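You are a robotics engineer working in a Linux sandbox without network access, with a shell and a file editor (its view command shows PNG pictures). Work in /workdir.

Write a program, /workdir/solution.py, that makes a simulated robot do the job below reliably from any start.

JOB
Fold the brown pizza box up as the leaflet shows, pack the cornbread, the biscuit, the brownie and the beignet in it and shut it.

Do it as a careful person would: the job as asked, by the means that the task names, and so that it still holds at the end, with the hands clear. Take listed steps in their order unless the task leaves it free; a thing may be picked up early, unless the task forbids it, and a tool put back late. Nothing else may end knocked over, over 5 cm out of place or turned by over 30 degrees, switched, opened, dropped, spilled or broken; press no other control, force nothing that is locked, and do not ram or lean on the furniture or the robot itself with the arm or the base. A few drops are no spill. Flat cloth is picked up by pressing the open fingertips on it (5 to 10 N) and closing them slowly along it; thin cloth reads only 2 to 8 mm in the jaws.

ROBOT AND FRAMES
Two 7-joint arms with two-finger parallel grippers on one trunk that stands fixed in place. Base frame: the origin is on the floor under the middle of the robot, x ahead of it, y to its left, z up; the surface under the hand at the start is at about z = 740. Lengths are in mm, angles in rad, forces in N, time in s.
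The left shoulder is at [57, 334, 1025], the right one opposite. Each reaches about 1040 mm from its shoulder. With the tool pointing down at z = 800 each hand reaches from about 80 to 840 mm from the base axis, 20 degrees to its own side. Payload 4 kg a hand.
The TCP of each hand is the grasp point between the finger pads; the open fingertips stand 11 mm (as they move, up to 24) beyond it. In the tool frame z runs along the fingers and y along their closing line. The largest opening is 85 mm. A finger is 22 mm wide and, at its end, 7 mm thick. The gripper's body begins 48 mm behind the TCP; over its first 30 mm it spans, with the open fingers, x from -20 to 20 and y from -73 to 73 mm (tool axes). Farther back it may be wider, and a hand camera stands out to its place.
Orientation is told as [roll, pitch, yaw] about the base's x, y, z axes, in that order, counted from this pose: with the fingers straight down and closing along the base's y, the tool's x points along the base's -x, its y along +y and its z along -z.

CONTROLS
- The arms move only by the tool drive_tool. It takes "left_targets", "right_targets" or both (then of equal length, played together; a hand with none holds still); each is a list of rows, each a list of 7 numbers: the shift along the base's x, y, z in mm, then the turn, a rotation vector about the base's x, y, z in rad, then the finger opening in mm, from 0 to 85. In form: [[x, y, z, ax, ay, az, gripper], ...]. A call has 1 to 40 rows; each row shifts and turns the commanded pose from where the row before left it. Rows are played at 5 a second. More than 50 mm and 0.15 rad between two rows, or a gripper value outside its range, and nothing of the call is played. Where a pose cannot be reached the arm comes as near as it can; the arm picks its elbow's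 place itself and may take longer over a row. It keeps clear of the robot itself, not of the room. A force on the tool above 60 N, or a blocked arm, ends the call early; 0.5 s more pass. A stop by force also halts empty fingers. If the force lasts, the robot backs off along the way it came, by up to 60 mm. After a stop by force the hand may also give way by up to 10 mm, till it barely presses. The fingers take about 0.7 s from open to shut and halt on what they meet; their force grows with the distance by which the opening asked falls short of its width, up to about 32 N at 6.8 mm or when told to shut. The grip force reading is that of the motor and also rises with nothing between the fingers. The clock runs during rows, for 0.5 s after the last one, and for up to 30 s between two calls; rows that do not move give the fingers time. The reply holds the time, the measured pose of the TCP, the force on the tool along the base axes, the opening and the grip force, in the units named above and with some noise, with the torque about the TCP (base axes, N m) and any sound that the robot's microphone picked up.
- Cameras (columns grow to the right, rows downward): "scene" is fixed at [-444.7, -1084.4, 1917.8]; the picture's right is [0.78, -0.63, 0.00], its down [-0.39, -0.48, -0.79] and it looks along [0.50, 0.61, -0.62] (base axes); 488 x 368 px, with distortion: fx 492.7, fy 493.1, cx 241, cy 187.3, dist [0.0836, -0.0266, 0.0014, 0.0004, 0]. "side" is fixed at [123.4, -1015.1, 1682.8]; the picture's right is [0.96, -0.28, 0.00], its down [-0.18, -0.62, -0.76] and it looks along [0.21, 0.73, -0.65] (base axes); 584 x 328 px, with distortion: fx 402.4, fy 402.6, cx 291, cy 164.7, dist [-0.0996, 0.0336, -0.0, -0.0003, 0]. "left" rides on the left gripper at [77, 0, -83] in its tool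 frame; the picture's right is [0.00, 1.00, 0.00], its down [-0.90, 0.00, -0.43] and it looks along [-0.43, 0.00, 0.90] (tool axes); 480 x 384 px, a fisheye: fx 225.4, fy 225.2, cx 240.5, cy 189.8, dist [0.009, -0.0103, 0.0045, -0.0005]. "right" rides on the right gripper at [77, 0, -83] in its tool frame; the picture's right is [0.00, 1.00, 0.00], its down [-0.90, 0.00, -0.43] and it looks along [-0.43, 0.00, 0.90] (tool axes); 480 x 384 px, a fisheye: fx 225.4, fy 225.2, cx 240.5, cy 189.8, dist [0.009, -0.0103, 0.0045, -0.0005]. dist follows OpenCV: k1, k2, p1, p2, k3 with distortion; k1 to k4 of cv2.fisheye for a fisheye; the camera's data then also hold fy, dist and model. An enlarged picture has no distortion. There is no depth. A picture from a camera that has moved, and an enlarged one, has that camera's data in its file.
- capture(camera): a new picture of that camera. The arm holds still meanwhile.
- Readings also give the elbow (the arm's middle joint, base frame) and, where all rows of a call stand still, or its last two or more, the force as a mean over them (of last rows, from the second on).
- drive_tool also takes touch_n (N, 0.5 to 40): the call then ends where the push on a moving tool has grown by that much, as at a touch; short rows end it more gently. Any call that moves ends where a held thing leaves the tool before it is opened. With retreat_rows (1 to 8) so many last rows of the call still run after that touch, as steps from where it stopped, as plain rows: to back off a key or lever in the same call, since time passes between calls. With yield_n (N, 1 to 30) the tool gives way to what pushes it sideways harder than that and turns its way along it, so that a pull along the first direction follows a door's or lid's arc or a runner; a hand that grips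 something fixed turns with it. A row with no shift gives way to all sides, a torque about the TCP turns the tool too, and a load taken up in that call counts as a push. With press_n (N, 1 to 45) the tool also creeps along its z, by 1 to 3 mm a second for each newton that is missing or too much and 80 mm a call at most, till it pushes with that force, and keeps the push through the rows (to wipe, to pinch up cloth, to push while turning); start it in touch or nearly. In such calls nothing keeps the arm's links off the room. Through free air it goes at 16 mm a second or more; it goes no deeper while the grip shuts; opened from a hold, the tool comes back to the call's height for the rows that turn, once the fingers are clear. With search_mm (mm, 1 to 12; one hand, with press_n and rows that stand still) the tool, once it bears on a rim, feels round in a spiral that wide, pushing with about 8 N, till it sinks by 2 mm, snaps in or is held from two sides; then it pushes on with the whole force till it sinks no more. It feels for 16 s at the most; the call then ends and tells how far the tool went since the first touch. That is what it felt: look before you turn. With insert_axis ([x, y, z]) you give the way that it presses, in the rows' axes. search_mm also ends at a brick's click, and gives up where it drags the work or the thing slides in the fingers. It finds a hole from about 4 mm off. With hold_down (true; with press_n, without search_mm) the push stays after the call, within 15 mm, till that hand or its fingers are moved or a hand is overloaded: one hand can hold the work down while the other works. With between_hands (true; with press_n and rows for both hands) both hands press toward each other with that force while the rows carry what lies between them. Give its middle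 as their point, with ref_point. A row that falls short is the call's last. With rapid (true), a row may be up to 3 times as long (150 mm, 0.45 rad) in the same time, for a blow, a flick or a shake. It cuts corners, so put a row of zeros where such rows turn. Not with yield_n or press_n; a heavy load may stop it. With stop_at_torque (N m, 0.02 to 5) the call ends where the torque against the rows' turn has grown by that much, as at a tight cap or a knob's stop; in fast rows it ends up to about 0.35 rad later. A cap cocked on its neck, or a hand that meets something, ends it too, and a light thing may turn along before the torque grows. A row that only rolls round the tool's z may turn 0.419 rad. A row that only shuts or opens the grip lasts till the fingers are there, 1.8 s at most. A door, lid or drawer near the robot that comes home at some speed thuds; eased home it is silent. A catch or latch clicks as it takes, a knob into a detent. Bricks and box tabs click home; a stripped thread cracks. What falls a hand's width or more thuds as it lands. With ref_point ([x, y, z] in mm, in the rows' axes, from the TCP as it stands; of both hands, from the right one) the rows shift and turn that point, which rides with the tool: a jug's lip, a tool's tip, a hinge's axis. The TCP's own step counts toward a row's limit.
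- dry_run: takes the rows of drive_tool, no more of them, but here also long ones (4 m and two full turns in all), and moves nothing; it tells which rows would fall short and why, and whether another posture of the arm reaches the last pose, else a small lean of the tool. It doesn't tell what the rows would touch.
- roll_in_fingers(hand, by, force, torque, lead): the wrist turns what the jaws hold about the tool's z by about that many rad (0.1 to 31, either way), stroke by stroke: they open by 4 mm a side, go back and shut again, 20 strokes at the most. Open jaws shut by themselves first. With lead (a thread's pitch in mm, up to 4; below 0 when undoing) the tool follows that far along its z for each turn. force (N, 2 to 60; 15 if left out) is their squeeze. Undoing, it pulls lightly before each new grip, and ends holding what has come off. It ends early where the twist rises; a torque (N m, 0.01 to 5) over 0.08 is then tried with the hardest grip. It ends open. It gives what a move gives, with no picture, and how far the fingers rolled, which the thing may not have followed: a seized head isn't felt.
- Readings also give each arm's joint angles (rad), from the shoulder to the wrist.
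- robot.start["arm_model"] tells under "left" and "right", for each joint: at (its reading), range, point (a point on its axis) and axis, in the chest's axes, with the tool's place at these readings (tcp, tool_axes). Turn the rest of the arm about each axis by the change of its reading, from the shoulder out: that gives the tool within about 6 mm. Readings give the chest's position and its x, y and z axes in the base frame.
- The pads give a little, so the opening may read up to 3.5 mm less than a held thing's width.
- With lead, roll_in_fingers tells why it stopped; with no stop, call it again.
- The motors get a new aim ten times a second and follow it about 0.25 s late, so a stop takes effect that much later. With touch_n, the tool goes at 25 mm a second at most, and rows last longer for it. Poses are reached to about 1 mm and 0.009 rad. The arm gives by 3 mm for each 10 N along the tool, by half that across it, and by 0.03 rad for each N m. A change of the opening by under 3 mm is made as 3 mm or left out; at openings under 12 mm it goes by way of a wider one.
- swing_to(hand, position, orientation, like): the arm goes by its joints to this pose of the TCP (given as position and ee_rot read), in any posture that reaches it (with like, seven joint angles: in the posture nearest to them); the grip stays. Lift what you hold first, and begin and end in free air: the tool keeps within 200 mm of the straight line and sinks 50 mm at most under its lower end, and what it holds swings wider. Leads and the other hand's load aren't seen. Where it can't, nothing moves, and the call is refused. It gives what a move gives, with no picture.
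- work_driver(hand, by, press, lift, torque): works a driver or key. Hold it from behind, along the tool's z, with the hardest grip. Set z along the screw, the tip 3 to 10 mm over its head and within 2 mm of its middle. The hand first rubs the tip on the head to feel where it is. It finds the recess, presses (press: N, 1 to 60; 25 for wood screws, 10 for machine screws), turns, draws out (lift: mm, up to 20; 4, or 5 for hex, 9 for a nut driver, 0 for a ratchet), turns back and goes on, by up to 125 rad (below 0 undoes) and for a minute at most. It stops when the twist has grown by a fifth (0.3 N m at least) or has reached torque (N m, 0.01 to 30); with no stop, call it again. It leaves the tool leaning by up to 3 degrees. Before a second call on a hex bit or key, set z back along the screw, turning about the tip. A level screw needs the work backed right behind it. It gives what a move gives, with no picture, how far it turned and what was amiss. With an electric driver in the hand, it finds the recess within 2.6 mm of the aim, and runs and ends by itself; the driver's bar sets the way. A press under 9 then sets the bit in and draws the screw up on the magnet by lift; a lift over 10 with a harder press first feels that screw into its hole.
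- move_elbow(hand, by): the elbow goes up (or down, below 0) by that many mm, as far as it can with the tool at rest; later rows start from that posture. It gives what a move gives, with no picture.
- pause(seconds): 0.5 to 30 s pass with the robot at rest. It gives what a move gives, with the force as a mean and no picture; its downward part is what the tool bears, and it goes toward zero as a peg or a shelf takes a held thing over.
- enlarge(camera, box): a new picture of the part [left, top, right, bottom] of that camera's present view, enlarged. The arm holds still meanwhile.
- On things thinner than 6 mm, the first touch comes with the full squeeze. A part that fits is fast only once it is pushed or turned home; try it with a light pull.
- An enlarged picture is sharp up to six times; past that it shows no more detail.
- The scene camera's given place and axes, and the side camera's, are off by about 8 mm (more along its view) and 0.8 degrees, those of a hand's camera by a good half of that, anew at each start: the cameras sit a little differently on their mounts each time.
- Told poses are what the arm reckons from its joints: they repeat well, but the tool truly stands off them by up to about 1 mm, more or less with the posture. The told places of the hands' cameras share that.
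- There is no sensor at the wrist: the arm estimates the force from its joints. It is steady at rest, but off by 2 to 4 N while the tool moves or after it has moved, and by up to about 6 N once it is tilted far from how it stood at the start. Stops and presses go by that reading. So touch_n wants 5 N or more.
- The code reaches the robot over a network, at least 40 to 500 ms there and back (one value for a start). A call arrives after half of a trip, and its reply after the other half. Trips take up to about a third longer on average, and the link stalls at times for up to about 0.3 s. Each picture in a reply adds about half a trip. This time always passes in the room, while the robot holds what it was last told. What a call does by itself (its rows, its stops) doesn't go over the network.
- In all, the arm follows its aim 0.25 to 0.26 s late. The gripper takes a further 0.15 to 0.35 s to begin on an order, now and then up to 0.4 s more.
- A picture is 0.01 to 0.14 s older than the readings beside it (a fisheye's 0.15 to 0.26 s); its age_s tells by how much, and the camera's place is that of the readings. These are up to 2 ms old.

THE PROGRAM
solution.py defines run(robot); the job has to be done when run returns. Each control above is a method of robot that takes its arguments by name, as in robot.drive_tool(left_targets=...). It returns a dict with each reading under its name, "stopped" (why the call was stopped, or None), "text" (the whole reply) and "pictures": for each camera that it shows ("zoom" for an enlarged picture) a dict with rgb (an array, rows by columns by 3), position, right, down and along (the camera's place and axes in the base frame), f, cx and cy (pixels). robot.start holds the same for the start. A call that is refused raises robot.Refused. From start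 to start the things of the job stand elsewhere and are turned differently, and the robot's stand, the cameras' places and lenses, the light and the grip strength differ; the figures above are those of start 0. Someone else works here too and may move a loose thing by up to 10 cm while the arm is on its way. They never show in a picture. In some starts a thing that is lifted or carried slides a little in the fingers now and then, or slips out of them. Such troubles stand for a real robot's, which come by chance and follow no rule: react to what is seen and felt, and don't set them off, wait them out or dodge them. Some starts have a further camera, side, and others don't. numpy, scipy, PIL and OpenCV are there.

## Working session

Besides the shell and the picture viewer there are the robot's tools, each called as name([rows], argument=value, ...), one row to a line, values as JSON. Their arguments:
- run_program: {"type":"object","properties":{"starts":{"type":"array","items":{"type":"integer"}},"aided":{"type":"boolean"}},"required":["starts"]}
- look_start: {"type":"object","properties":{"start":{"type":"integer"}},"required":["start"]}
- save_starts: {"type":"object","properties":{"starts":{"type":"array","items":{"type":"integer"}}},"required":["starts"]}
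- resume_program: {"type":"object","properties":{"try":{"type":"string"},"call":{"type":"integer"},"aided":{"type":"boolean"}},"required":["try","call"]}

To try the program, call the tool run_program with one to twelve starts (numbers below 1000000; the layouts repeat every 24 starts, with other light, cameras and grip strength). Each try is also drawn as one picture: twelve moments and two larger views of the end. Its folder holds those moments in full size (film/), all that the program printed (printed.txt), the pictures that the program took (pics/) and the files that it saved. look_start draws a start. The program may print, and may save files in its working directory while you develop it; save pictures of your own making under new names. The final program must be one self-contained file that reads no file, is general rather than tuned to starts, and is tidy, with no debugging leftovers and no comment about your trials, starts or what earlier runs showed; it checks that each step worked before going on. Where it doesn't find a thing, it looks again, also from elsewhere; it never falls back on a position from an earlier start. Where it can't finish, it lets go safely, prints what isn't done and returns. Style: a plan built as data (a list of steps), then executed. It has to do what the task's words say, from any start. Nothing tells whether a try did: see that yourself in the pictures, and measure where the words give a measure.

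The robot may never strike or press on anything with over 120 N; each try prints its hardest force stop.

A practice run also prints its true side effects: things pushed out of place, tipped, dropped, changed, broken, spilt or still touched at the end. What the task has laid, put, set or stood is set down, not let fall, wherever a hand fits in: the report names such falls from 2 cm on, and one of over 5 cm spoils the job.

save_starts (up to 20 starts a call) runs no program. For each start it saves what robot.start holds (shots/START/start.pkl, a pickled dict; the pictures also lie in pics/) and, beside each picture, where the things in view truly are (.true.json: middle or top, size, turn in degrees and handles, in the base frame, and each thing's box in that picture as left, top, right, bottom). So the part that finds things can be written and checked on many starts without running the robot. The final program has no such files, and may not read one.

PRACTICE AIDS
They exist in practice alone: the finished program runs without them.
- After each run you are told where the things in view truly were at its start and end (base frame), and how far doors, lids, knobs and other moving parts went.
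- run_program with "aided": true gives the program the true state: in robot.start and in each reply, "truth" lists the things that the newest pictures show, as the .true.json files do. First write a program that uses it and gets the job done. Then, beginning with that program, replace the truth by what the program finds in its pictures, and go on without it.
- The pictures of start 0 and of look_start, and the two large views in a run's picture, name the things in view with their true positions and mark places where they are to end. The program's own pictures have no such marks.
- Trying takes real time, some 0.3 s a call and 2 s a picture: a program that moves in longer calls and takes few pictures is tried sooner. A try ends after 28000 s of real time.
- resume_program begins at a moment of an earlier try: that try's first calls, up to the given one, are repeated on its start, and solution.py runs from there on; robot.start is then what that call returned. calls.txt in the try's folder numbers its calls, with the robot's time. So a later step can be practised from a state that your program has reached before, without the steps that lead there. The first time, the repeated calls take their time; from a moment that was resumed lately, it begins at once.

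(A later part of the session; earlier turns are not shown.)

```bash
cd /workdir; ls work; wc -l work/s_*.py
```

```text
b.sh
back.py
cam.py
cr.py
dev.py
e1.py
e10.py
e11.py
e12.py
e13.py
e14.py
e15.py
e16.py
e17.py
e2.py
e3.py
e4.py
e5.py
e6.py
e7.py
e8.py
e9.py
front.py
gm.py
leaf1.png
leaf2.png
leaf3.png
lib.py
m.png
m2.png
m_left0.png
m_left1.png
m_right0.png
m_right1.png
m_scene0.png
m_scene1.png
mk.sh
mont.py
ortho.png
p.sh
res.py
s_base.py
s_model.py
s_plan.py
s_skills.py
s_vision.py
smoke.py
st.py
st2.py
summ.py
tab.py
tab2.py
v1.py
v2.py
v3.py
v4.py
v5.py
vd.py
vl.py
  220 work/s_base.py
   93 work/s_model.py
  122 work/s_plan.py
  399 work/s_skills.py
  340 work/s_vision.py
 1174 total
```

```bash
cd /workdir/work; cat s_base.py s_model.py
```

```text
"""Fold a pizza box from its flat blank, pack four pastries in it and shut the lid.

Lengths are in mm and angles in degrees. The box frame has its origin on the table under
the middle of the box's floor: u runs across the box, away from the robot, v runs along it
toward the front wall, and z is up.
"""
from collections import namedtuple

import cv2
import numpy as np
from scipy.spatial.transform import Rotation

TABLE = 740.0
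X, Y, Z = np.eye(3)
HANDS = ("left", "right")
OTHER = {"left": "right", "right": "left"}
SIDE = {"left": 1, "right": -1}
WORK_YAW = {"left": 270, "right": 90}  # closing along u, cameras facing away from each other
SHOULDER = {"left": np.array([60, 330, 1025.0]), "right": np.array([60, -330, 1025.0])}
WRIST_TO_TIP = 334
REACH = (290, 695)  # of the wrist from the shoulder
FINGERS_DOWN = np.diag([-1.0, 1.0, -1.0])

Pose = namedtuple("Pose", "position axes opening")


class Trouble(Exception):
    """A step cannot go on as planned."""


# ---------------------------------------------------------------- geometry

def sin(angle):
    return np.sin(np.radians(angle))


def cos(angle):
    return np.cos(np.radians(angle))


def wrap(angle, period=360):
    return (angle + period / 2) % period - period / 2


def turn(axis, angle):
    return Rotation.from_rotvec(np.radians(angle) * np.asarray(axis, float)).as_matrix()


def tool(yaw, lean_u=0, lean_v=0):
    """Tool axes: fingers down, turned by yaw, the wrist leaning toward +u and +v."""
    return turn(Y, lean_u) @ turn(X, -lean_v) @ turn(Z, yaw) @ FINGERS_DOWN


def tip_length(opening):
    """How far the fingertips stand beyond the TCP."""
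    return np.sqrt(57.1 ** 2 - (opening / 2 - 4.9) ** 2) - 32.5


class Frame:
    """A place and a heading on the table."""

    def __init__(self, x=0.0, y=0.0, yaw=0.0):
        self.place = np.array([x, y, yaw], float)

    @property
    def axes(self):
        return turn(Z, self.place[2])

    @property
    def origin(self):
        return np.array([self.place[0], self.place[1], TABLE])

    def world(self, points):
        return self.origin + np.asarray(points, float) @ self.axes.T

    def local(self, points):
        return (np.asarray(points, float) - self.origin) @ self.axes

    def tip(self, point, axes, opening=0, offset=(0, 0, 0)):
        """The pose that puts the middle of the fingertips, plus a tool offset, at a point."""
        axes = self.axes @ axes
        lever = np.array([0, 0, tip_length(opening)]) + offset
        return Pose(self.world(point) - axes @ lever, axes, opening)

    def to_wrist(self, hand, point, axes):
        return self.world(np.asarray(point, float) - axes[:, 2] * WRIST_TO_TIP) - SHOULDER[hand]

    def beyond_reach(self, hand, point, axes):
        span = np.linalg.norm(self.to_wrist(hand, point, axes))
        return max(span - REACH[1], REACH[0] - span, 0)

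    def reachable(self, hand, points, axes):
        """These tool axes, leaned no more than the arm needs to reach all the points."""
        for _ in range(40):
            spans = sorted((self.to_wrist(hand, p, axes) for p in points), key=np.linalg.norm)
            if np.linalg.norm(spans[-1]) > REACH[1]:
                toward = -spans[-1]
            elif np.linalg.norm(spans[0]) < REACH[0]:
                toward = spans[0]
            else:
                break
            axis = np.cross(Z, toward @ self.axes)
            axes = turn(axis / np.linalg.norm(axis), 1) @ axes
        return axes


# ---------------------------------------------------------------- arms

class Arms:
    """Drives both hands through absolute poses and keeps the commanded ones."""

    def __init__(self, robot):
        self.robot = robot
        self.reply = robot.start
        self.clicks = 0
        self.aim = {hand: self.measured(hand) for hand in HANDS}

    def measured(self, hand):
        axes = Rotation.from_euler("xyz", self.reply[hand + "_ee_rot"]).as_matrix() @ FINGERS_DOWN
        opening = float(np.clip(self.reply[hand + "_gripper_width"], 0, 85))
        return Pose(np.array(self.reply[hand + "_position"], float), axes, opening)

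    def force(self, hand):
        return np.array(self.reply[hand + "_ft_force"], float)

    def adopt(self, hand):
        """Count further moves from where the hand really is."""
        self.aim[hand] = self.measured(hand)._replace(opening=self.aim[hand].opening)

    def shifted(self, hand, shift):
        return self.aim[hand]._replace(position=self.aim[hand].position + shift)

    def raised(self, hand, height):
        """The hand's pose moved straight up until its fingertips are this high."""
        aim = self.aim[hand]
        tip = aim.position + aim.axes[:, 2] * tip_length(aim.opening)
        return self.shifted(hand, Z * max(TABLE + height - tip[2], 0))

    def follow(self, step=40, still=0, **paths):
        """Play a pose or a list of poses for each hand, at most `step` mm in a row."""
        paths = {hand: [path] if isinstance(path, Pose) else path for hand, path in paths.items()}
        rows = {hand: [] for hand in paths}
        for poses in zip(*paths.values()):
            moves = [(pose.position - self.aim[hand].position,
                      Rotation.from_matrix(pose.axes @ self.aim[hand].axes.T).as_rotvec())
                     for hand, pose in zip(paths, poses)]
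            count = max(int(max(np.linalg.norm(shift) / step, np.linalg.norm(spin) / 0.14)) + 1
                        for shift, spin in moves)
            for hand, pose, move in zip(paths, poses, moves):
                rows[hand] += [[*(np.concatenate(move) / count).tolist(), float(pose.opening)]] * count
                self.aim[hand] = pose
        for hand in paths:
            rows[hand] += [[0, 0, 0, 0, 0, 0, float(self.aim[hand].opening)]] * still
        for first in range(0, len(rows[hand]), 40):
            self.note(self.robot.drive_tool(
                **{hand + "_targets": rows[hand][first:first + 40] for hand in paths}))
            if self.reply["stopped"]:
                for hand in HANDS:
                    self.adopt(hand)
                raise Trouble(self.reply["stopped"])
        for hand in paths:
            if hand + " hand out of reach" in self.reply["text"]:
                self.adopt(hand)

    def travel(self, step=40, **paths):
        """Move through free air and make sure of arriving."""
        goals = {hand: path if isinstance(path, Pose) else path[-1] for hand, path in paths.items()}
        for way in (paths, goals, goals):
            self.follow(step, 1, **way)
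            for hand in goals:
                self.adopt(hand)
            if all(np.linalg.norm(self.aim[hand].position - goal.position) < 5 for hand, goal in goals.items()):
                return
        raise Trouble("a hand cannot reach its place")

    def press(self, forces, **others):
        """From 15 mm above a surface, push straight down on it with each hand's force."""
        idle = {hand: self.force(hand) for hand in forces}

        def lowered(hand, depth, relief=0):
            inward = (SHOULDER[hand] - self.aim[hand].position) * (1, 1, 0)
            span = np.linalg.norm(inward)
            sag = np.interp(span, [350, 800], [0, 0.3])  # a stretched arm gives outward as it gives upward
            return self.shifted(hand, depth * (sag * inward / span - Z) + relief)

        self.follow(4, **{hand: self.shifted(hand, -17 * Z) for hand in forces}, **others)
        for _ in range(4):
            moves = {}
            for hand, force in forces.items():
                push = self.force(hand) - idle[hand]
                give = self.measured(hand).position[2] - self.aim[hand].position[2]
                stiffness = np.clip(push[2] / max(give, 2), 1.1, 3)
                if abs(push[2] - force) > 1.5 + 0.07 * force:
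                    moves[hand] = lowered(hand, np.clip((force - push[2]) / stiffness, -10, 12), push * (0.2, 0.2, 0))
            if moves:
                self.follow(4, **moves)

    def set_opening(self, hand, opening):
        self.follow(still=3, **{hand: self.aim[hand]._replace(opening=opening)})

    def let_go(self, hand, opening):
        self.set_opening(hand, opening)
        self.adopt(hand)

    def unwind(self, hand, yaw):
        """Turn a hand that points down to this yaw, the way round that frees its last joint."""
        aim = self.aim[hand]
        now = np.degrees(np.arctan2(-aim.axes[0, 1], aim.axes[1, 1]))
        joint = np.degrees(self.reply[hand + "_joint angles"][6])
        by = min(wrap(yaw - now) + np.array([-360, 0, 360]), key=lambda d: abs(joint - SIDE[hand] * d))
        self.travel(**{hand: [Pose(aim.position, tool(now + by * k / 3), 0) for k in (1, 2, 3)]})

    def wait(self, seconds):
        self.note(self.robot.pause(seconds=seconds))

    def note(self, reply):
        self.reply = reply
        self.clicks += sum(line.count("click") for line in reply["text"].splitlines() if line.startswith("heard"))


# ---------------------------------------------------------------- the box

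CARD = 3.0
# A panel hinges on its parent along a line through `hinge`, square to `outward`.
# All are given as they lie in the flat blank.
Panel = namedtuple("Panel", "parent hinge outward outline")


def mirrored(half):
    return half + [(-u, v) for u, v in reversed(half)]


def blank():
    panels = {
        "floor": Panel(None, None, None, mirrored([(86.5, -91.5), (86.5, 91.5)])),
        "front wall": Panel("floor", (0, 91.5), (0, 1), mirrored([(85, 91.5), (85, 146.7)])),
        "wall top": Panel("front wall", (0, 146.7), (0, 1), mirrored([(85, 146.7), (85, 153.5)])),
        "inner wall": Panel("wall top", (0, 153.5), (0, 1), mirrored(
            [(84, 153.5), (81, 207), (63, 207), (62, 210), (32, 210), (31, 207)])),
        "back wall": Panel("floor", (0, -91.5), (0, -1), mirrored([(85, -146.5), (85, -91.5)])),
        "lid": Panel("back wall", (0, -146.5), (0, -1), mirrored([(82.4, -320), (82.4, -146.5)])),
        "flap": Panel("lid", (0, -320), (0, -1), mirrored([(65.8, -367.3), (78, -320)])),
    }
    wing = [(82.4, -150), (90.7, -152), (104, -164.3), (119, -184.4), (129.4, -205), (129.4, -295.4), (82.4, -314)]
    ear = [(88, 88.3), (140, 88.3), (140, 128), (129.7, 148.6), (88, 148.6)]
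    for side, s in (("near", -1), ("far", 1)):
        panels[side + " wall"] = Panel("floor", (86.5 * s, 0), (s, 0), [
            (86.5 * s, -88.3), (141.8 * s, -88.3), (141.8 * s, 88.3), (86.5 * s, 88.3)])
        panels[side + " wing"] = Panel("lid", (82.4 * s, 0), (s, 0), [(u * s, v) for u, v in wing])
        for end, e in (("back", -1), ("front", 1)):
            panels[f"{side} {end} ear"] = Panel(side + " wall", (0, 88.3 * e), (0, e),
                                                [(u * s, v * e) for u, v in ear])
    return panels


PANELS = blank()


class Box(Frame):
    """Where the box lies and how far each of its panels is folded."""

    def __init__(self, x=0.0, y=0.0, yaw=0.0):
        super().__init__(x, y, yaw)
        self.angles = {name: 0.0 for name, panel in PANELS.items() if panel.parent}

    @property
    def state(self):
        return np.array([*self.place, *self.angles.values()])

    @state.setter
    def state(self, state):
        self.place = np.array(state[:3])
        self.angles = dict(zip(self.angles, state[3:]))

    def bends(self):
        """For each panel, the turn and shift from the flat blank to the base frame."""
        bends = {"floor": (self.axes, self.origin)}
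        for name, angle in self.angles.items():
            panel = PANELS[name]
            axes, shift = bends[panel.parent]
            bend = turn((panel.outward[1], -panel.outward[0], 0), angle)
            hinge = np.array([*panel.hinge, CARD / 2])
            bends[name] = (axes @ bend, shift + axes @ (hinge - bend @ hinge))
        return bends


# ---------------------------------------------------------------- the food

BOARD = 10.0
# `corner` is a radius, `top` the top face's share of the width, `squeeze` how far the jaws
# shut beyond the width, and `spot` the place in the box.
Kind = namedtuple("Kind", "size corner top tone squeeze spot")
FOODS = {
    "cornbread": Kind((48, 48, 28), 2, 1, (0.37, 0.08, 0.02), 2, (36, -38)),
    "biscuit": Kind((53, 53, 31), 26.5, 0.88, (0.27, 0.03, 0.03), 2, (-36, -38)),
    "brownie": Kind((50, 46, 24), 2, 1, (0.25, -0.13, -0.05), 4, (36, 35)),
    "beignet": Kind((54, 54, 29), 15, 0.75, (0.08, 0.01, 0.06), 4, (-36, 35)),
}


class Food(Frame):
    """Where a pastry lies, and how high above the table it rests."""

    def __init__(self, name, x, y):
        super().__init__(x, y)
        self.kind, self.rest = FOODS[name], 0.0

    def distance(self, points):
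        """How far points are from its outline, seen from above."""
        beyond = np.abs(self.local(points)[..., :2]) - np.array(self.kind.size[:2]) / 2 + self.kind.corner
        return np.linalg.norm(np.maximum(beyond, 0), axis=-1) + np.minimum(beyond.max(-1), 0) - self.kind.corner
```

```bash
cd /workdir/work; cat s_skills.py
```

```text
# ---------------------------------------------------------------- handling the card

def watch(job, unsure=()):
    """Raise both hands over the box and look at all of it."""
    arms, box = job.arms, job.box

    def above(hand, v, lean):
        return box.tip((0, v, 175), holder_axes(box, hand, (0, v, 175), lean))

    arms.travel(**{hand: arms.raised(hand, 130) for hand in HANDS})
    for _ in range(3):
        lid_is_up = box.angles["back wall"] > 12
        arms.travel(left=above("left", 20 if job.locked else 45, 4),
                    right=box.tip((0, -330, 270), tool(180, 0, -15)) if lid_is_up else above("right", -200, 4))
        if job.look(unsure) < 30:
            return
    raise Trouble("the box does not stay in place")


def hover(job, stance):
    """Go to the poses that stance() gives and make sure that the box is still under them."""
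    job.arms.travel(**stance())
    if job.look() > 12:
        raise Trouble("the box has been moved")


def drag(job, goal):
    """Slide the box toward a place with a fingertip near each of its ends."""
    arms, box = job.arms, job.box

    def pick(choices, deepest):
        return next((v for v in choices if 25 < box.world((0, v, 0))[0] - job.table_edge < deepest), choices[-1])

    spots = {"left": pick((30, -20) if box.angles["near front ear"] > 30 else (125, 60, 0), 250),
             "right": pick((-270, -230, -190), 320)}

    def route():
        stretch = max(np.linalg.norm(Frame(*goal).world((0, v, 0)) - box.world((0, v, 0))) for v in spots.values())
        way = (goal - box.place) * min(stretch + 4, 130) / stretch
        return [Frame(*(box.place + way * t)) for t in np.linspace(0, 1, 7)]

    axes = {hand: Frame().reachable(hand, [frame.world((0, v, -TABLE)) for frame in route()],
                                    tool(WORK_YAW[hand], 0, 5 * SIDE[hand])) for hand, v in spots.items()}

    def fingers(frame, height):
        return {hand: frame.tip((0, v, height), frame.axes.T @ axes[hand]) for hand, v in spots.items()}

    hover(job, lambda: fingers(box, 110))
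    arms.travel(25, **fingers(box, 17))
    arms.press({hand: 16 for hand in HANDS})
    arms.follow(8, **{hand: [arms.shifted(hand, frame.world((0, v, 0)) - box.world((0, v, 0))) for frame in route()[1:]]
                      for hand, v in spots.items()})
    box.place = route()[-1].place
    watch(job)


def square_up(job, inset, clearance, farthest):
    """Bring the box square to the table: this far in from its edge and from other things."""
    goal = np.array([job.table_edge + inset, min(job.free_until - clearance, farthest), 0])
    for _ in range(8):
        if np.all(np.abs(job.box.place - goal) < (8, 15, 3)):
            return
        drag(job, goal)
    raise Trouble("the box does not slide into place")


def holder_axes(box, hand, point, lean):
    return box.reachable(hand, [point], tool(WORK_YAW[hand], 0, lean * SIDE[hand]))


def edge_lift(finger, length, to, overlap):
    """The arc on which a fingertip, pushed against a flat panel's edge, lifts it by friction."""
    return [finger(length * cos(a) - overlap * cos(a / 2), (length - 0.3 * overlap) * sin(a))
            for a in range(0, to + 1, 5)]


Crease = namedtuple("Crease", "hand yaw hinge length holder peak hold lean late_lean")
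CREASES = {
    "far wall": Crease("right", 90, (86.5, -10), 54.5, (-20, 10), 153, 8, 0, 18),
    "near wall": Crease("left", 270, (-86.5, 10), 54.5, (20, -10), 155, 8, 0, 18),
    "near wing": Crease("left", 270, (-82.4, -230), 45.6, (20, -250), 159, 8, 10, 18),
    "far wing": Crease("right", 90, (82.4, -250), 45.6, (-20, -230), 155, 8, 0, 18),
    "flap": Crease("right", 180, (0, -320), 45.5, (0, -215), 125, 0, 0, 0),
}


def crease(job, name, attempt=0):
    """Fold a panel up from the table and overbend it, so that it springs back to upright."""
    arms, box, spec = job.arms, job.box, CREASES[name]
    hand, holder, length = spec.hand, OTHER[spec.hand], spec.length
    hinge, outward = np.array([*spec.hinge, 0]), np.array([*PANELS[name].outward, 0])
    upright = tool(spec.yaw)
    pad_back = (0, -7 * np.sign(upright[:, 1] @ outward), 0)

    def leaned(lean):
        return turn(np.cross(Z, outward), 2) @ tool(spec.yaw, 0, lean * SIDE[hand])

    least = next((lean for lean in range(spec.lean, 34, 2) if np.linalg.norm(
        box.to_wrist(hand, hinge + outward * length / 2, leaned(lean))) < REACH[1]), 34)

    def finger(out, height, late=0):
        lean = least + late * max(spec.late_lean - least, 0)
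        return box.tip(hinge + outward * out + Z * (height + 8.5 * sin(lean)), leaned(lean), 0, pad_back)

    def against(angle):
        radius, gap = length - 12, np.interp(angle, [90, 130], [7, 1.5])
        return finger(radius * cos(angle) + gap * sin(angle), radius * sin(angle) - gap * cos(angle),
                      np.interp(angle, [90, 120], [0.5, 1]))

    def hold(height):
        return box.tip((*spec.holder, height), holder_axes(box, holder, (*spec.holder, 0), 24))

    hover(job, lambda: {hand: finger(length + 8, 100), holder: hold(100)})
    arms.travel(25, **{hand: finger(length + 8, 12), holder: hold(18)})
    lies_flat = box.angles[name] < 14
    arms.press({holder: 35}, **{hand: finger(length + 7, -4.5 if lies_flat else 0)})
    if lies_flat:
        overlap = 13 + 2 * attempt
        arms.follow(3, **{hand: finger(length - overlap, -4.5), holder: arms.shifted(holder, box.axes @ outward * 4)})
        arms.follow(5, **{hand: edge_lift(finger, length, 50, overlap)})
        arms.follow(12, **{hand: [finger(length + 9, length * 0.75), finger(length + 11, 10), finger(length + 11, 0)]})
    scale = length / 54.5
    arms.follow(6, **{hand: [finger(length + 3, 0), finger(length - 7, 0), finger(length - 11, 10 * scale),
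                             finger(length - 17 * scale, 20 * scale), finger(25.5 * scale, 31 * scale, 0.2),
                             finger(13.5, length - 15.5, 0.4), against(90)]})
    peak = spec.peak + (4 * attempt if box.angles[name] > 50 else 0)
    arms.follow(10, **{hand: [against(a) for a in np.linspace(95, peak, 7)]})
    if spec.hold:
        arms.wait(spec.hold)
    arms.follow(15, **{hand: [against(a) for a in np.linspace(peak, 90, 5)]
                       + [finger(length - 12, length - 10, 1), finger(length - 12, 100, 1)]})
    arms.travel(**{holder: arms.raised(holder, 100)})
    box.angles[name] = 0.56 * peak
    watch(job, [name])


def fold_ears(job, end, attempt=0):
    """Sweep the two ears at one end of the side walls in over the floor."""
    arms, box = job.arms, job.box
    e = 1 if end == "front" else -1
    hand = "left" if end == "front" else "right"
    holder = OTHER[hand]
    ears = {s: f"{side} {end} ear" for side, s in (("far", 1), ("near", -1))}

    def finger(s, angle, height=22):
        axes = box.reachable(hand, [(125 * s, 135 * e, 22), (40 * s, 60 * e, 22)], tool(WORK_YAW[hand], 0, 8 * e))
        along, normal = np.array([-sin(angle), cos(angle)]), np.array([cos(angle), sin(angle)])
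        thickness = max(np.abs(normal) @ (7, 11), np.abs(normal) @ (13.5, 7.5)) + CARD / 2
        u, v = np.array([86.5, 88.3]) + 45 * along + thickness * normal
        return box.tip((u * s, v * e, height), axes)

    def brace(s, height):
        """On the floor, with the knuckle where it keeps the wall from tipping in: there the ear would jam."""
        axes = holder_axes(box, holder, (54 * s, -44 * e, 0), 18)
        return box.tip((54 * s + 52 * axes[0, 2], -44 * e, height), axes)

    for s, name in ears.items():
        if box.angles[name] > EAR_FOLDED:
            continue
        hover(job, lambda: {hand: finger(s, -35, 110), holder: brace(s, 110)})
        arms.travel(25, **{hand: finger(s, -35), holder: brace(s, 18)})
        arms.press({holder: 28})
        arms.follow(10, **{hand: [finger(s, a) for a in range(-30, 146, 5)]})
        arms.wait(8)
        arms.follow(15, **{hand: [finger(s, a) for a in range(145, 54, -15)] + [finger(s, 55, 110)]})
        arms.travel(**{holder: arms.raised(holder, 110)})
        box.angles[name] = 83
    watch(job, list(ears.values()))


EAR_FOLDED = 60


FRONT = ("front wall", "wall top", "inner wall")
LOCKED = dict.fromkeys([*FRONT, "near wall", "far wall", "near front ear", "far front ear"], 90)


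def roll_front(job, attempt=0):
    """Raise the front wall, roll the inner wall over the ears and press its tabs home."""
    arms, box = job.arms, job.box
    press_spot = (-68, 84, 55)
    tilt = next((t for t in range(0, 24, 2) if np.linalg.norm(
        box.to_wrist("right", press_spot, tool(90, t - 12, -30))) > REACH[0]), 24)

    def pusher(v, height, opening=0, lean=2):
        return box.tip((0, v, height), tool(180, 0, lean), opening, (0, opening / 2 + 7, 0))

    def swing(radius, angle, dv=0, dz=0, opening=0, lean=2):
        return pusher(91.5 + radius * cos(angle) + dv, radius * sin(angle) + dz, opening, lean)

    def jaws(v, height, opening, lean=0):
        return box.tip((0, v, height), tool(180, 0, lean), opening, (0, -opening / 2, 0))

    def hold(height):
        return box.tip((0, -30, height), holder_axes(box, "right", (0, -30, 0), 15))

    hover(job, lambda: dict(left=pusher(215, 100), right=hold(100)))
    arms.travel(25, left=pusher(214, 12), right=hold(18))
    arms.press({"right": 35}, left=pusher(214, -4.5))
    overlap = 12 + 2 * attempt
    arms.follow(3, left=pusher(206.5 - overlap, -4.5), right=arms.shifted("right", box.axes @ Y * 3))
    arms.follow(5, left=edge_lift(lambda out, height: pusher(151 + out, height), 55.5, 60, overlap))
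    arms.follow(12, left=[pusher(218, 50), pusher(220, 8)])
    arms.follow(6, left=[pusher(208, 8), pusher(198, 18), swing(104, 26, 6, -17), swing(104, 35, 6, -17)])
    arms.follow(8, left=[swing(104, a, 5, -16) for a in (45, 55, 62)])
    arms.follow(8, left=[swing(91, 70, 3, 0, 20, 6), swing(91, 85, 2, 0, 38, 12),
                         swing(91, 97, 0, 0, 38, 16), swing(91, 108, 0, 0, 38, 20)])
    arms.follow(6, left=[jaws(98, 62, 38, 20), jaws(94, 52, 38, 20), jaws(94, 42, 38, 20)])
    for height, opening, lean in ((32, 38, 12), (26, 36, 6), (22, 30, 0), (19, 22, 0), (17, 14, 0)):
        arms.follow(6, 1, left=jaws(94, height, opening, lean))
    arms.set_opening("left", 5)
    arms.follow(2, left=box.tip((0, 88, 12), tool(180, tilt), 5))

    def presser(height):
        return box.tip((*press_spot[:2], height), tool(90, tilt - 12, -30), 0, (6, 0, 0))

    clicks = arms.clicks
    arms.travel(right=arms.raised("right", 70))
    arms.follow(right=presser(88))
    arms.travel(15, right=presser(76))
    arms.press({"right": 40})
    arms.wait(8)
    arms.travel(right=[presser(88), hold(130)])
    arms.let_go("left", 45)
    box.angles.update(LOCKED)
    watch(job, FRONT)
    job.locked = arms.clicks > clicks and all(abs(box.angles[name] - 90) < 20 for name in FRONT)
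    if job.locked:
        box.angles.update(LOCKED)


def raise_back(job, attempt=0):
    """Swing the lid up by its flap, so that the back wall is creased against the ears."""
    arms, box = job.arms, job.box

    def grip(angle, opening, out=0):
        lean = min(box.angles["flap"] - 90 + angle, 25)
        radius = 228.5 + 2 * min(angle / 20, 1)
        return box.tip((0, -91.5 - radius * cos(angle) + (16 + out) * sin(lean),
                        1.5 + radius * sin(angle) + (16 + out) * cos(lean)), tool(180, 0, lean), opening)

    def hold(height):
        return box.tip((0, 20, height), holder_axes(box, "left", (0, 20, 0), 24))

    hover(job, lambda: dict(left=hold(100), right=grip(0, 30, 80)))
    arms.travel(25, left=hold(18), right=grip(0, 30, 40))
    arms.press({"left": 28}, right=grip(0, 30))
    arms.follow(still=4, right=grip(0, 0))
    arms.follow(20, right=[grip(a, 0) for a in np.linspace(5, 92, 18)])
    arms.wait(8)
    arms.follow(20, right=[grip(a, 0) for a in np.linspace(87, 52, 8)])
    arms.follow(still=3, right=grip(52, 30))
    arms.adopt("right")
    arms.travel(right=grip(52, 30, 60), left=arms.raised("left", 100))
    box.angles.update({"back wall": 35, "flap": 56})
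    watch(job, ["back wall"])


def shut_lid(job, attempt=0):
    """Bring the lid over with one open hand while the other tucks the flap in."""
    arms, box = job.arms, job.box

    def closer(angle, radius, opening, lean, out=0):
        """The front finger on the lid, which has swung this far; the other behind the back wall."""
        along, outside = np.array([-cos(angle), sin(angle)]), np.array([-sin(angle), -cos(angle)])
        root = np.array([-91.5, 1.5]) + 55 * (along if angle <= 90 else np.array([0, 1]))
        face = np.clip(-4 * outside @ (cos(lean), -sin(lean)), -1, 1)
        return box.tip((0, *(root + radius * along + (1.5 + out) * outside)), tool(180, 0, lean), opening,
                       (0, -(opening / 2 + 3.5 + 3.5 * face), 0))

    def rising(angle):
        return closer(angle, 135 - 0.9 * (angle - 50), max(angle - 60, 0), -60 + 0.55 * (angle - 50))

    def falling(angle):
        return closer(angle, np.interp(angle, [90, 150, 186], [99, 76, 74]), np.interp(angle, [90, 130], [30, 85]),
                      np.interp(angle, [90, 140], [-38, -30]))

    def tucker(v, height, lean):
        return box.tip((0, v, height), tool(270, 0, lean), 0, (-11, 0, 0))

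    def hold(height):
        return box.tip((0, 80, height), tool(270, 0, 38))

    hover(job, lambda: dict(left=hold(120), right=box.tip((0, -330, 260), tool(180, 0, -20))))
    arms.travel(left=hold(78), right=box.tip((0, -300, 110), tool(180, 0, -58)))
    arms.press({"left": 26}, right=closer(50, 135, 0, -60, 25))
    arms.follow(15, right=[rising(a) for a in range(50, 91, 5)])
    arms.follow(12, right=[falling(a) for a in range(95, 141, 5)])
    arms.travel(20, left=[hold(74), tucker(130, 72, 38), tucker(130, 78, 0)])
    arms.follow(8, right=[falling(a) for a in range(145, 161, 5)])
    arms.follow(6, left=[tucker(112, 78, 0), tucker(100, 70, 4), tucker(88, 64, 10), tucker(77, 63, 15)])
    arms.follow(3, right=[falling(168), falling(175)])
    arms.travel(15, left=[tucker(100, 66, 15), tucker(130, 100, 15)])
    arms.follow(3, right=falling(183))
    arms.wait(8)
    arms.travel(8, right=[arms.shifted("right", box.axes @ (0, -6, 10)), arms.shifted("right", box.axes @ (0, -20, 90))])
    box.angles.update({"back wall": 89, "lid": 92, "flap": 88})
    watch(job, ["lid"])


# ---------------------------------------------------------------- handling the food

GRIP_HEIGHT = 14  # of the fingertips above a pastry's underside
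Grip = namedtuple("Grip", "heading lean width")


def seek(job, name):
    """Look down where a pastry was last seen, and then along the table."""
    last = [job.foods[name].place[:2]] if name in job.foods else []
    sweep = [(job.table_edge + 140, job.box.place[1] + v) for v in (420, 280, 140, 0)]
    for x, y in last + sweep:
        point = (x, y - 30, 190)
        job.arms.travel(left=Frame().tip(point, Frame().reachable("left", [point], tool(260))))
        if name in job.look_at_food():
            return job.foods[name]
    raise Trouble(f"the {name} is not in sight")


def jaw_axes(heading, lean):
    """The left hand's axes, leaned toward its camera so that the pads stay upright."""
    return turn(Z, heading - 270) @ tool(270, 0, lean)


def choose_grip(job, food):
    """The grip that reaches both a pastry and its spot and leaves the fingers most room."""
    box, here = job.box, Frame(*food.place[:2])
    others = [other for other in job.foods.values() if other is not food]
    faces = range(0, 360, 15 if 2 * food.kind.corner >= food.kind.size[0] else 90)
    grips = [Grip((food.place[2] + face) % 360, lean, food.kind.size[1 - face // 90 % 2])
             for face in faces for lean in range(0, 25, 2)]

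    def cost(grip):
        axes, level_axes = jaw_axes(grip.heading, grip.lean), jaw_axes(grip.heading, 0)
        strain = sum(here.beyond_reach("left", (0, 0, z), axes)
                     + box.beyond_reach("left", (*food.kind.spot, z), jaw_axes(270, grip.lean)) for z in (20, 90))
        fingers = here.world(np.array([(x, y * (grip.width / 2 + 14), 0) for x in (-11, 0, 11) for y in (-1, 1)]) @ level_axes.T)
        room = min([other.distance(fingers).min() for other in others] + [3])
        if food.rest == CARD:
            room = min(room, 80 - np.abs(box.local(fingers)[:, :2]).max())
        camera_depth = here.world(axes @ (110, 0, -100))[0] - job.table_edge
        return 2 * strain + 10 * (3 - room) + grip.lean + abs(grip.heading - 245) / 8 + max(camera_depth - 260, 0)

    return min((grip for grip in grips if 140 < grip.heading < 295), key=cost)


def is_packed(job, name):
    """Whether a pastry was last seen lying on the box's floor, clear of where the lid tucks in."""
    food = job.foods.get(name)
    return food is not None and food.distance(job.box.world(stack([ring(INNER_RIM)], [0]))).min() > 0 and food.rest == CARD


INNER_RIM = mirrored([(78, -84), (78, 76)])


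def pack(job, name, attempt=0):
    """Lift a pastry with a light grip and set it down on its spot in the box."""
    arms, box = job.arms, job.box
    food = seek(job, name)

    def jaws(frame, point, heading, opening):
        return frame.tip(point, jaw_axes(heading, grip.lean), grip.width)._replace(opening=opening)

    def over(height, opening):
        return jaws(Frame(*food.place[:2]), (0, 0, height), grip.heading, opening)

    def inside(height, opening, v=food.kind.spot[1]):
        return jaws(box, (food.kind.spot[0], v, height), 270, opening)

    grip = choose_grip(job, food)
    for height in (130, 72):
        arms.travel(left=over(height, grip.width + 12))
        expected = food.place[:2]
        if name not in job.look_at_food() or np.linalg.norm(job.foods[name].place[:2] - expected) > 12:
            raise Trouble(f"the {name} has been moved")
        if height > 100:
            food = job.foods[name]
            grip = choose_grip(job, food)
    arms.travel(12, left=over(food.rest + GRIP_HEIGHT, grip.width + 12))
    for opening in grip.width - food.kind.squeeze - np.array([0, 3.1, 6.2]):
        arms.set_opening("left", opening)
        if arms.reply["left_grasp_force"] > 1.2:
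            break
    else:
        raise Trouble(f"the fingers have missed the {name}")
    job.held = name
    del job.foods[name]
    arms.travel(15, left=over(84, opening))
    arms.travel(25, left=inside(84, opening, 140))
    job.look(hands=["right"])
    arms.travel(25, left=inside(84, opening))
    arms.travel(15, left=inside(35, opening))
    arms.follow(5, left=inside(CARD + GRIP_HEIGHT + 0.5, opening))
    arms.let_go("left", grip.width + 6)
    job.held = None
    arms.travel(20, left=inside(110, grip.width + 6))
    watch(job)
    job.look_at_food()
```

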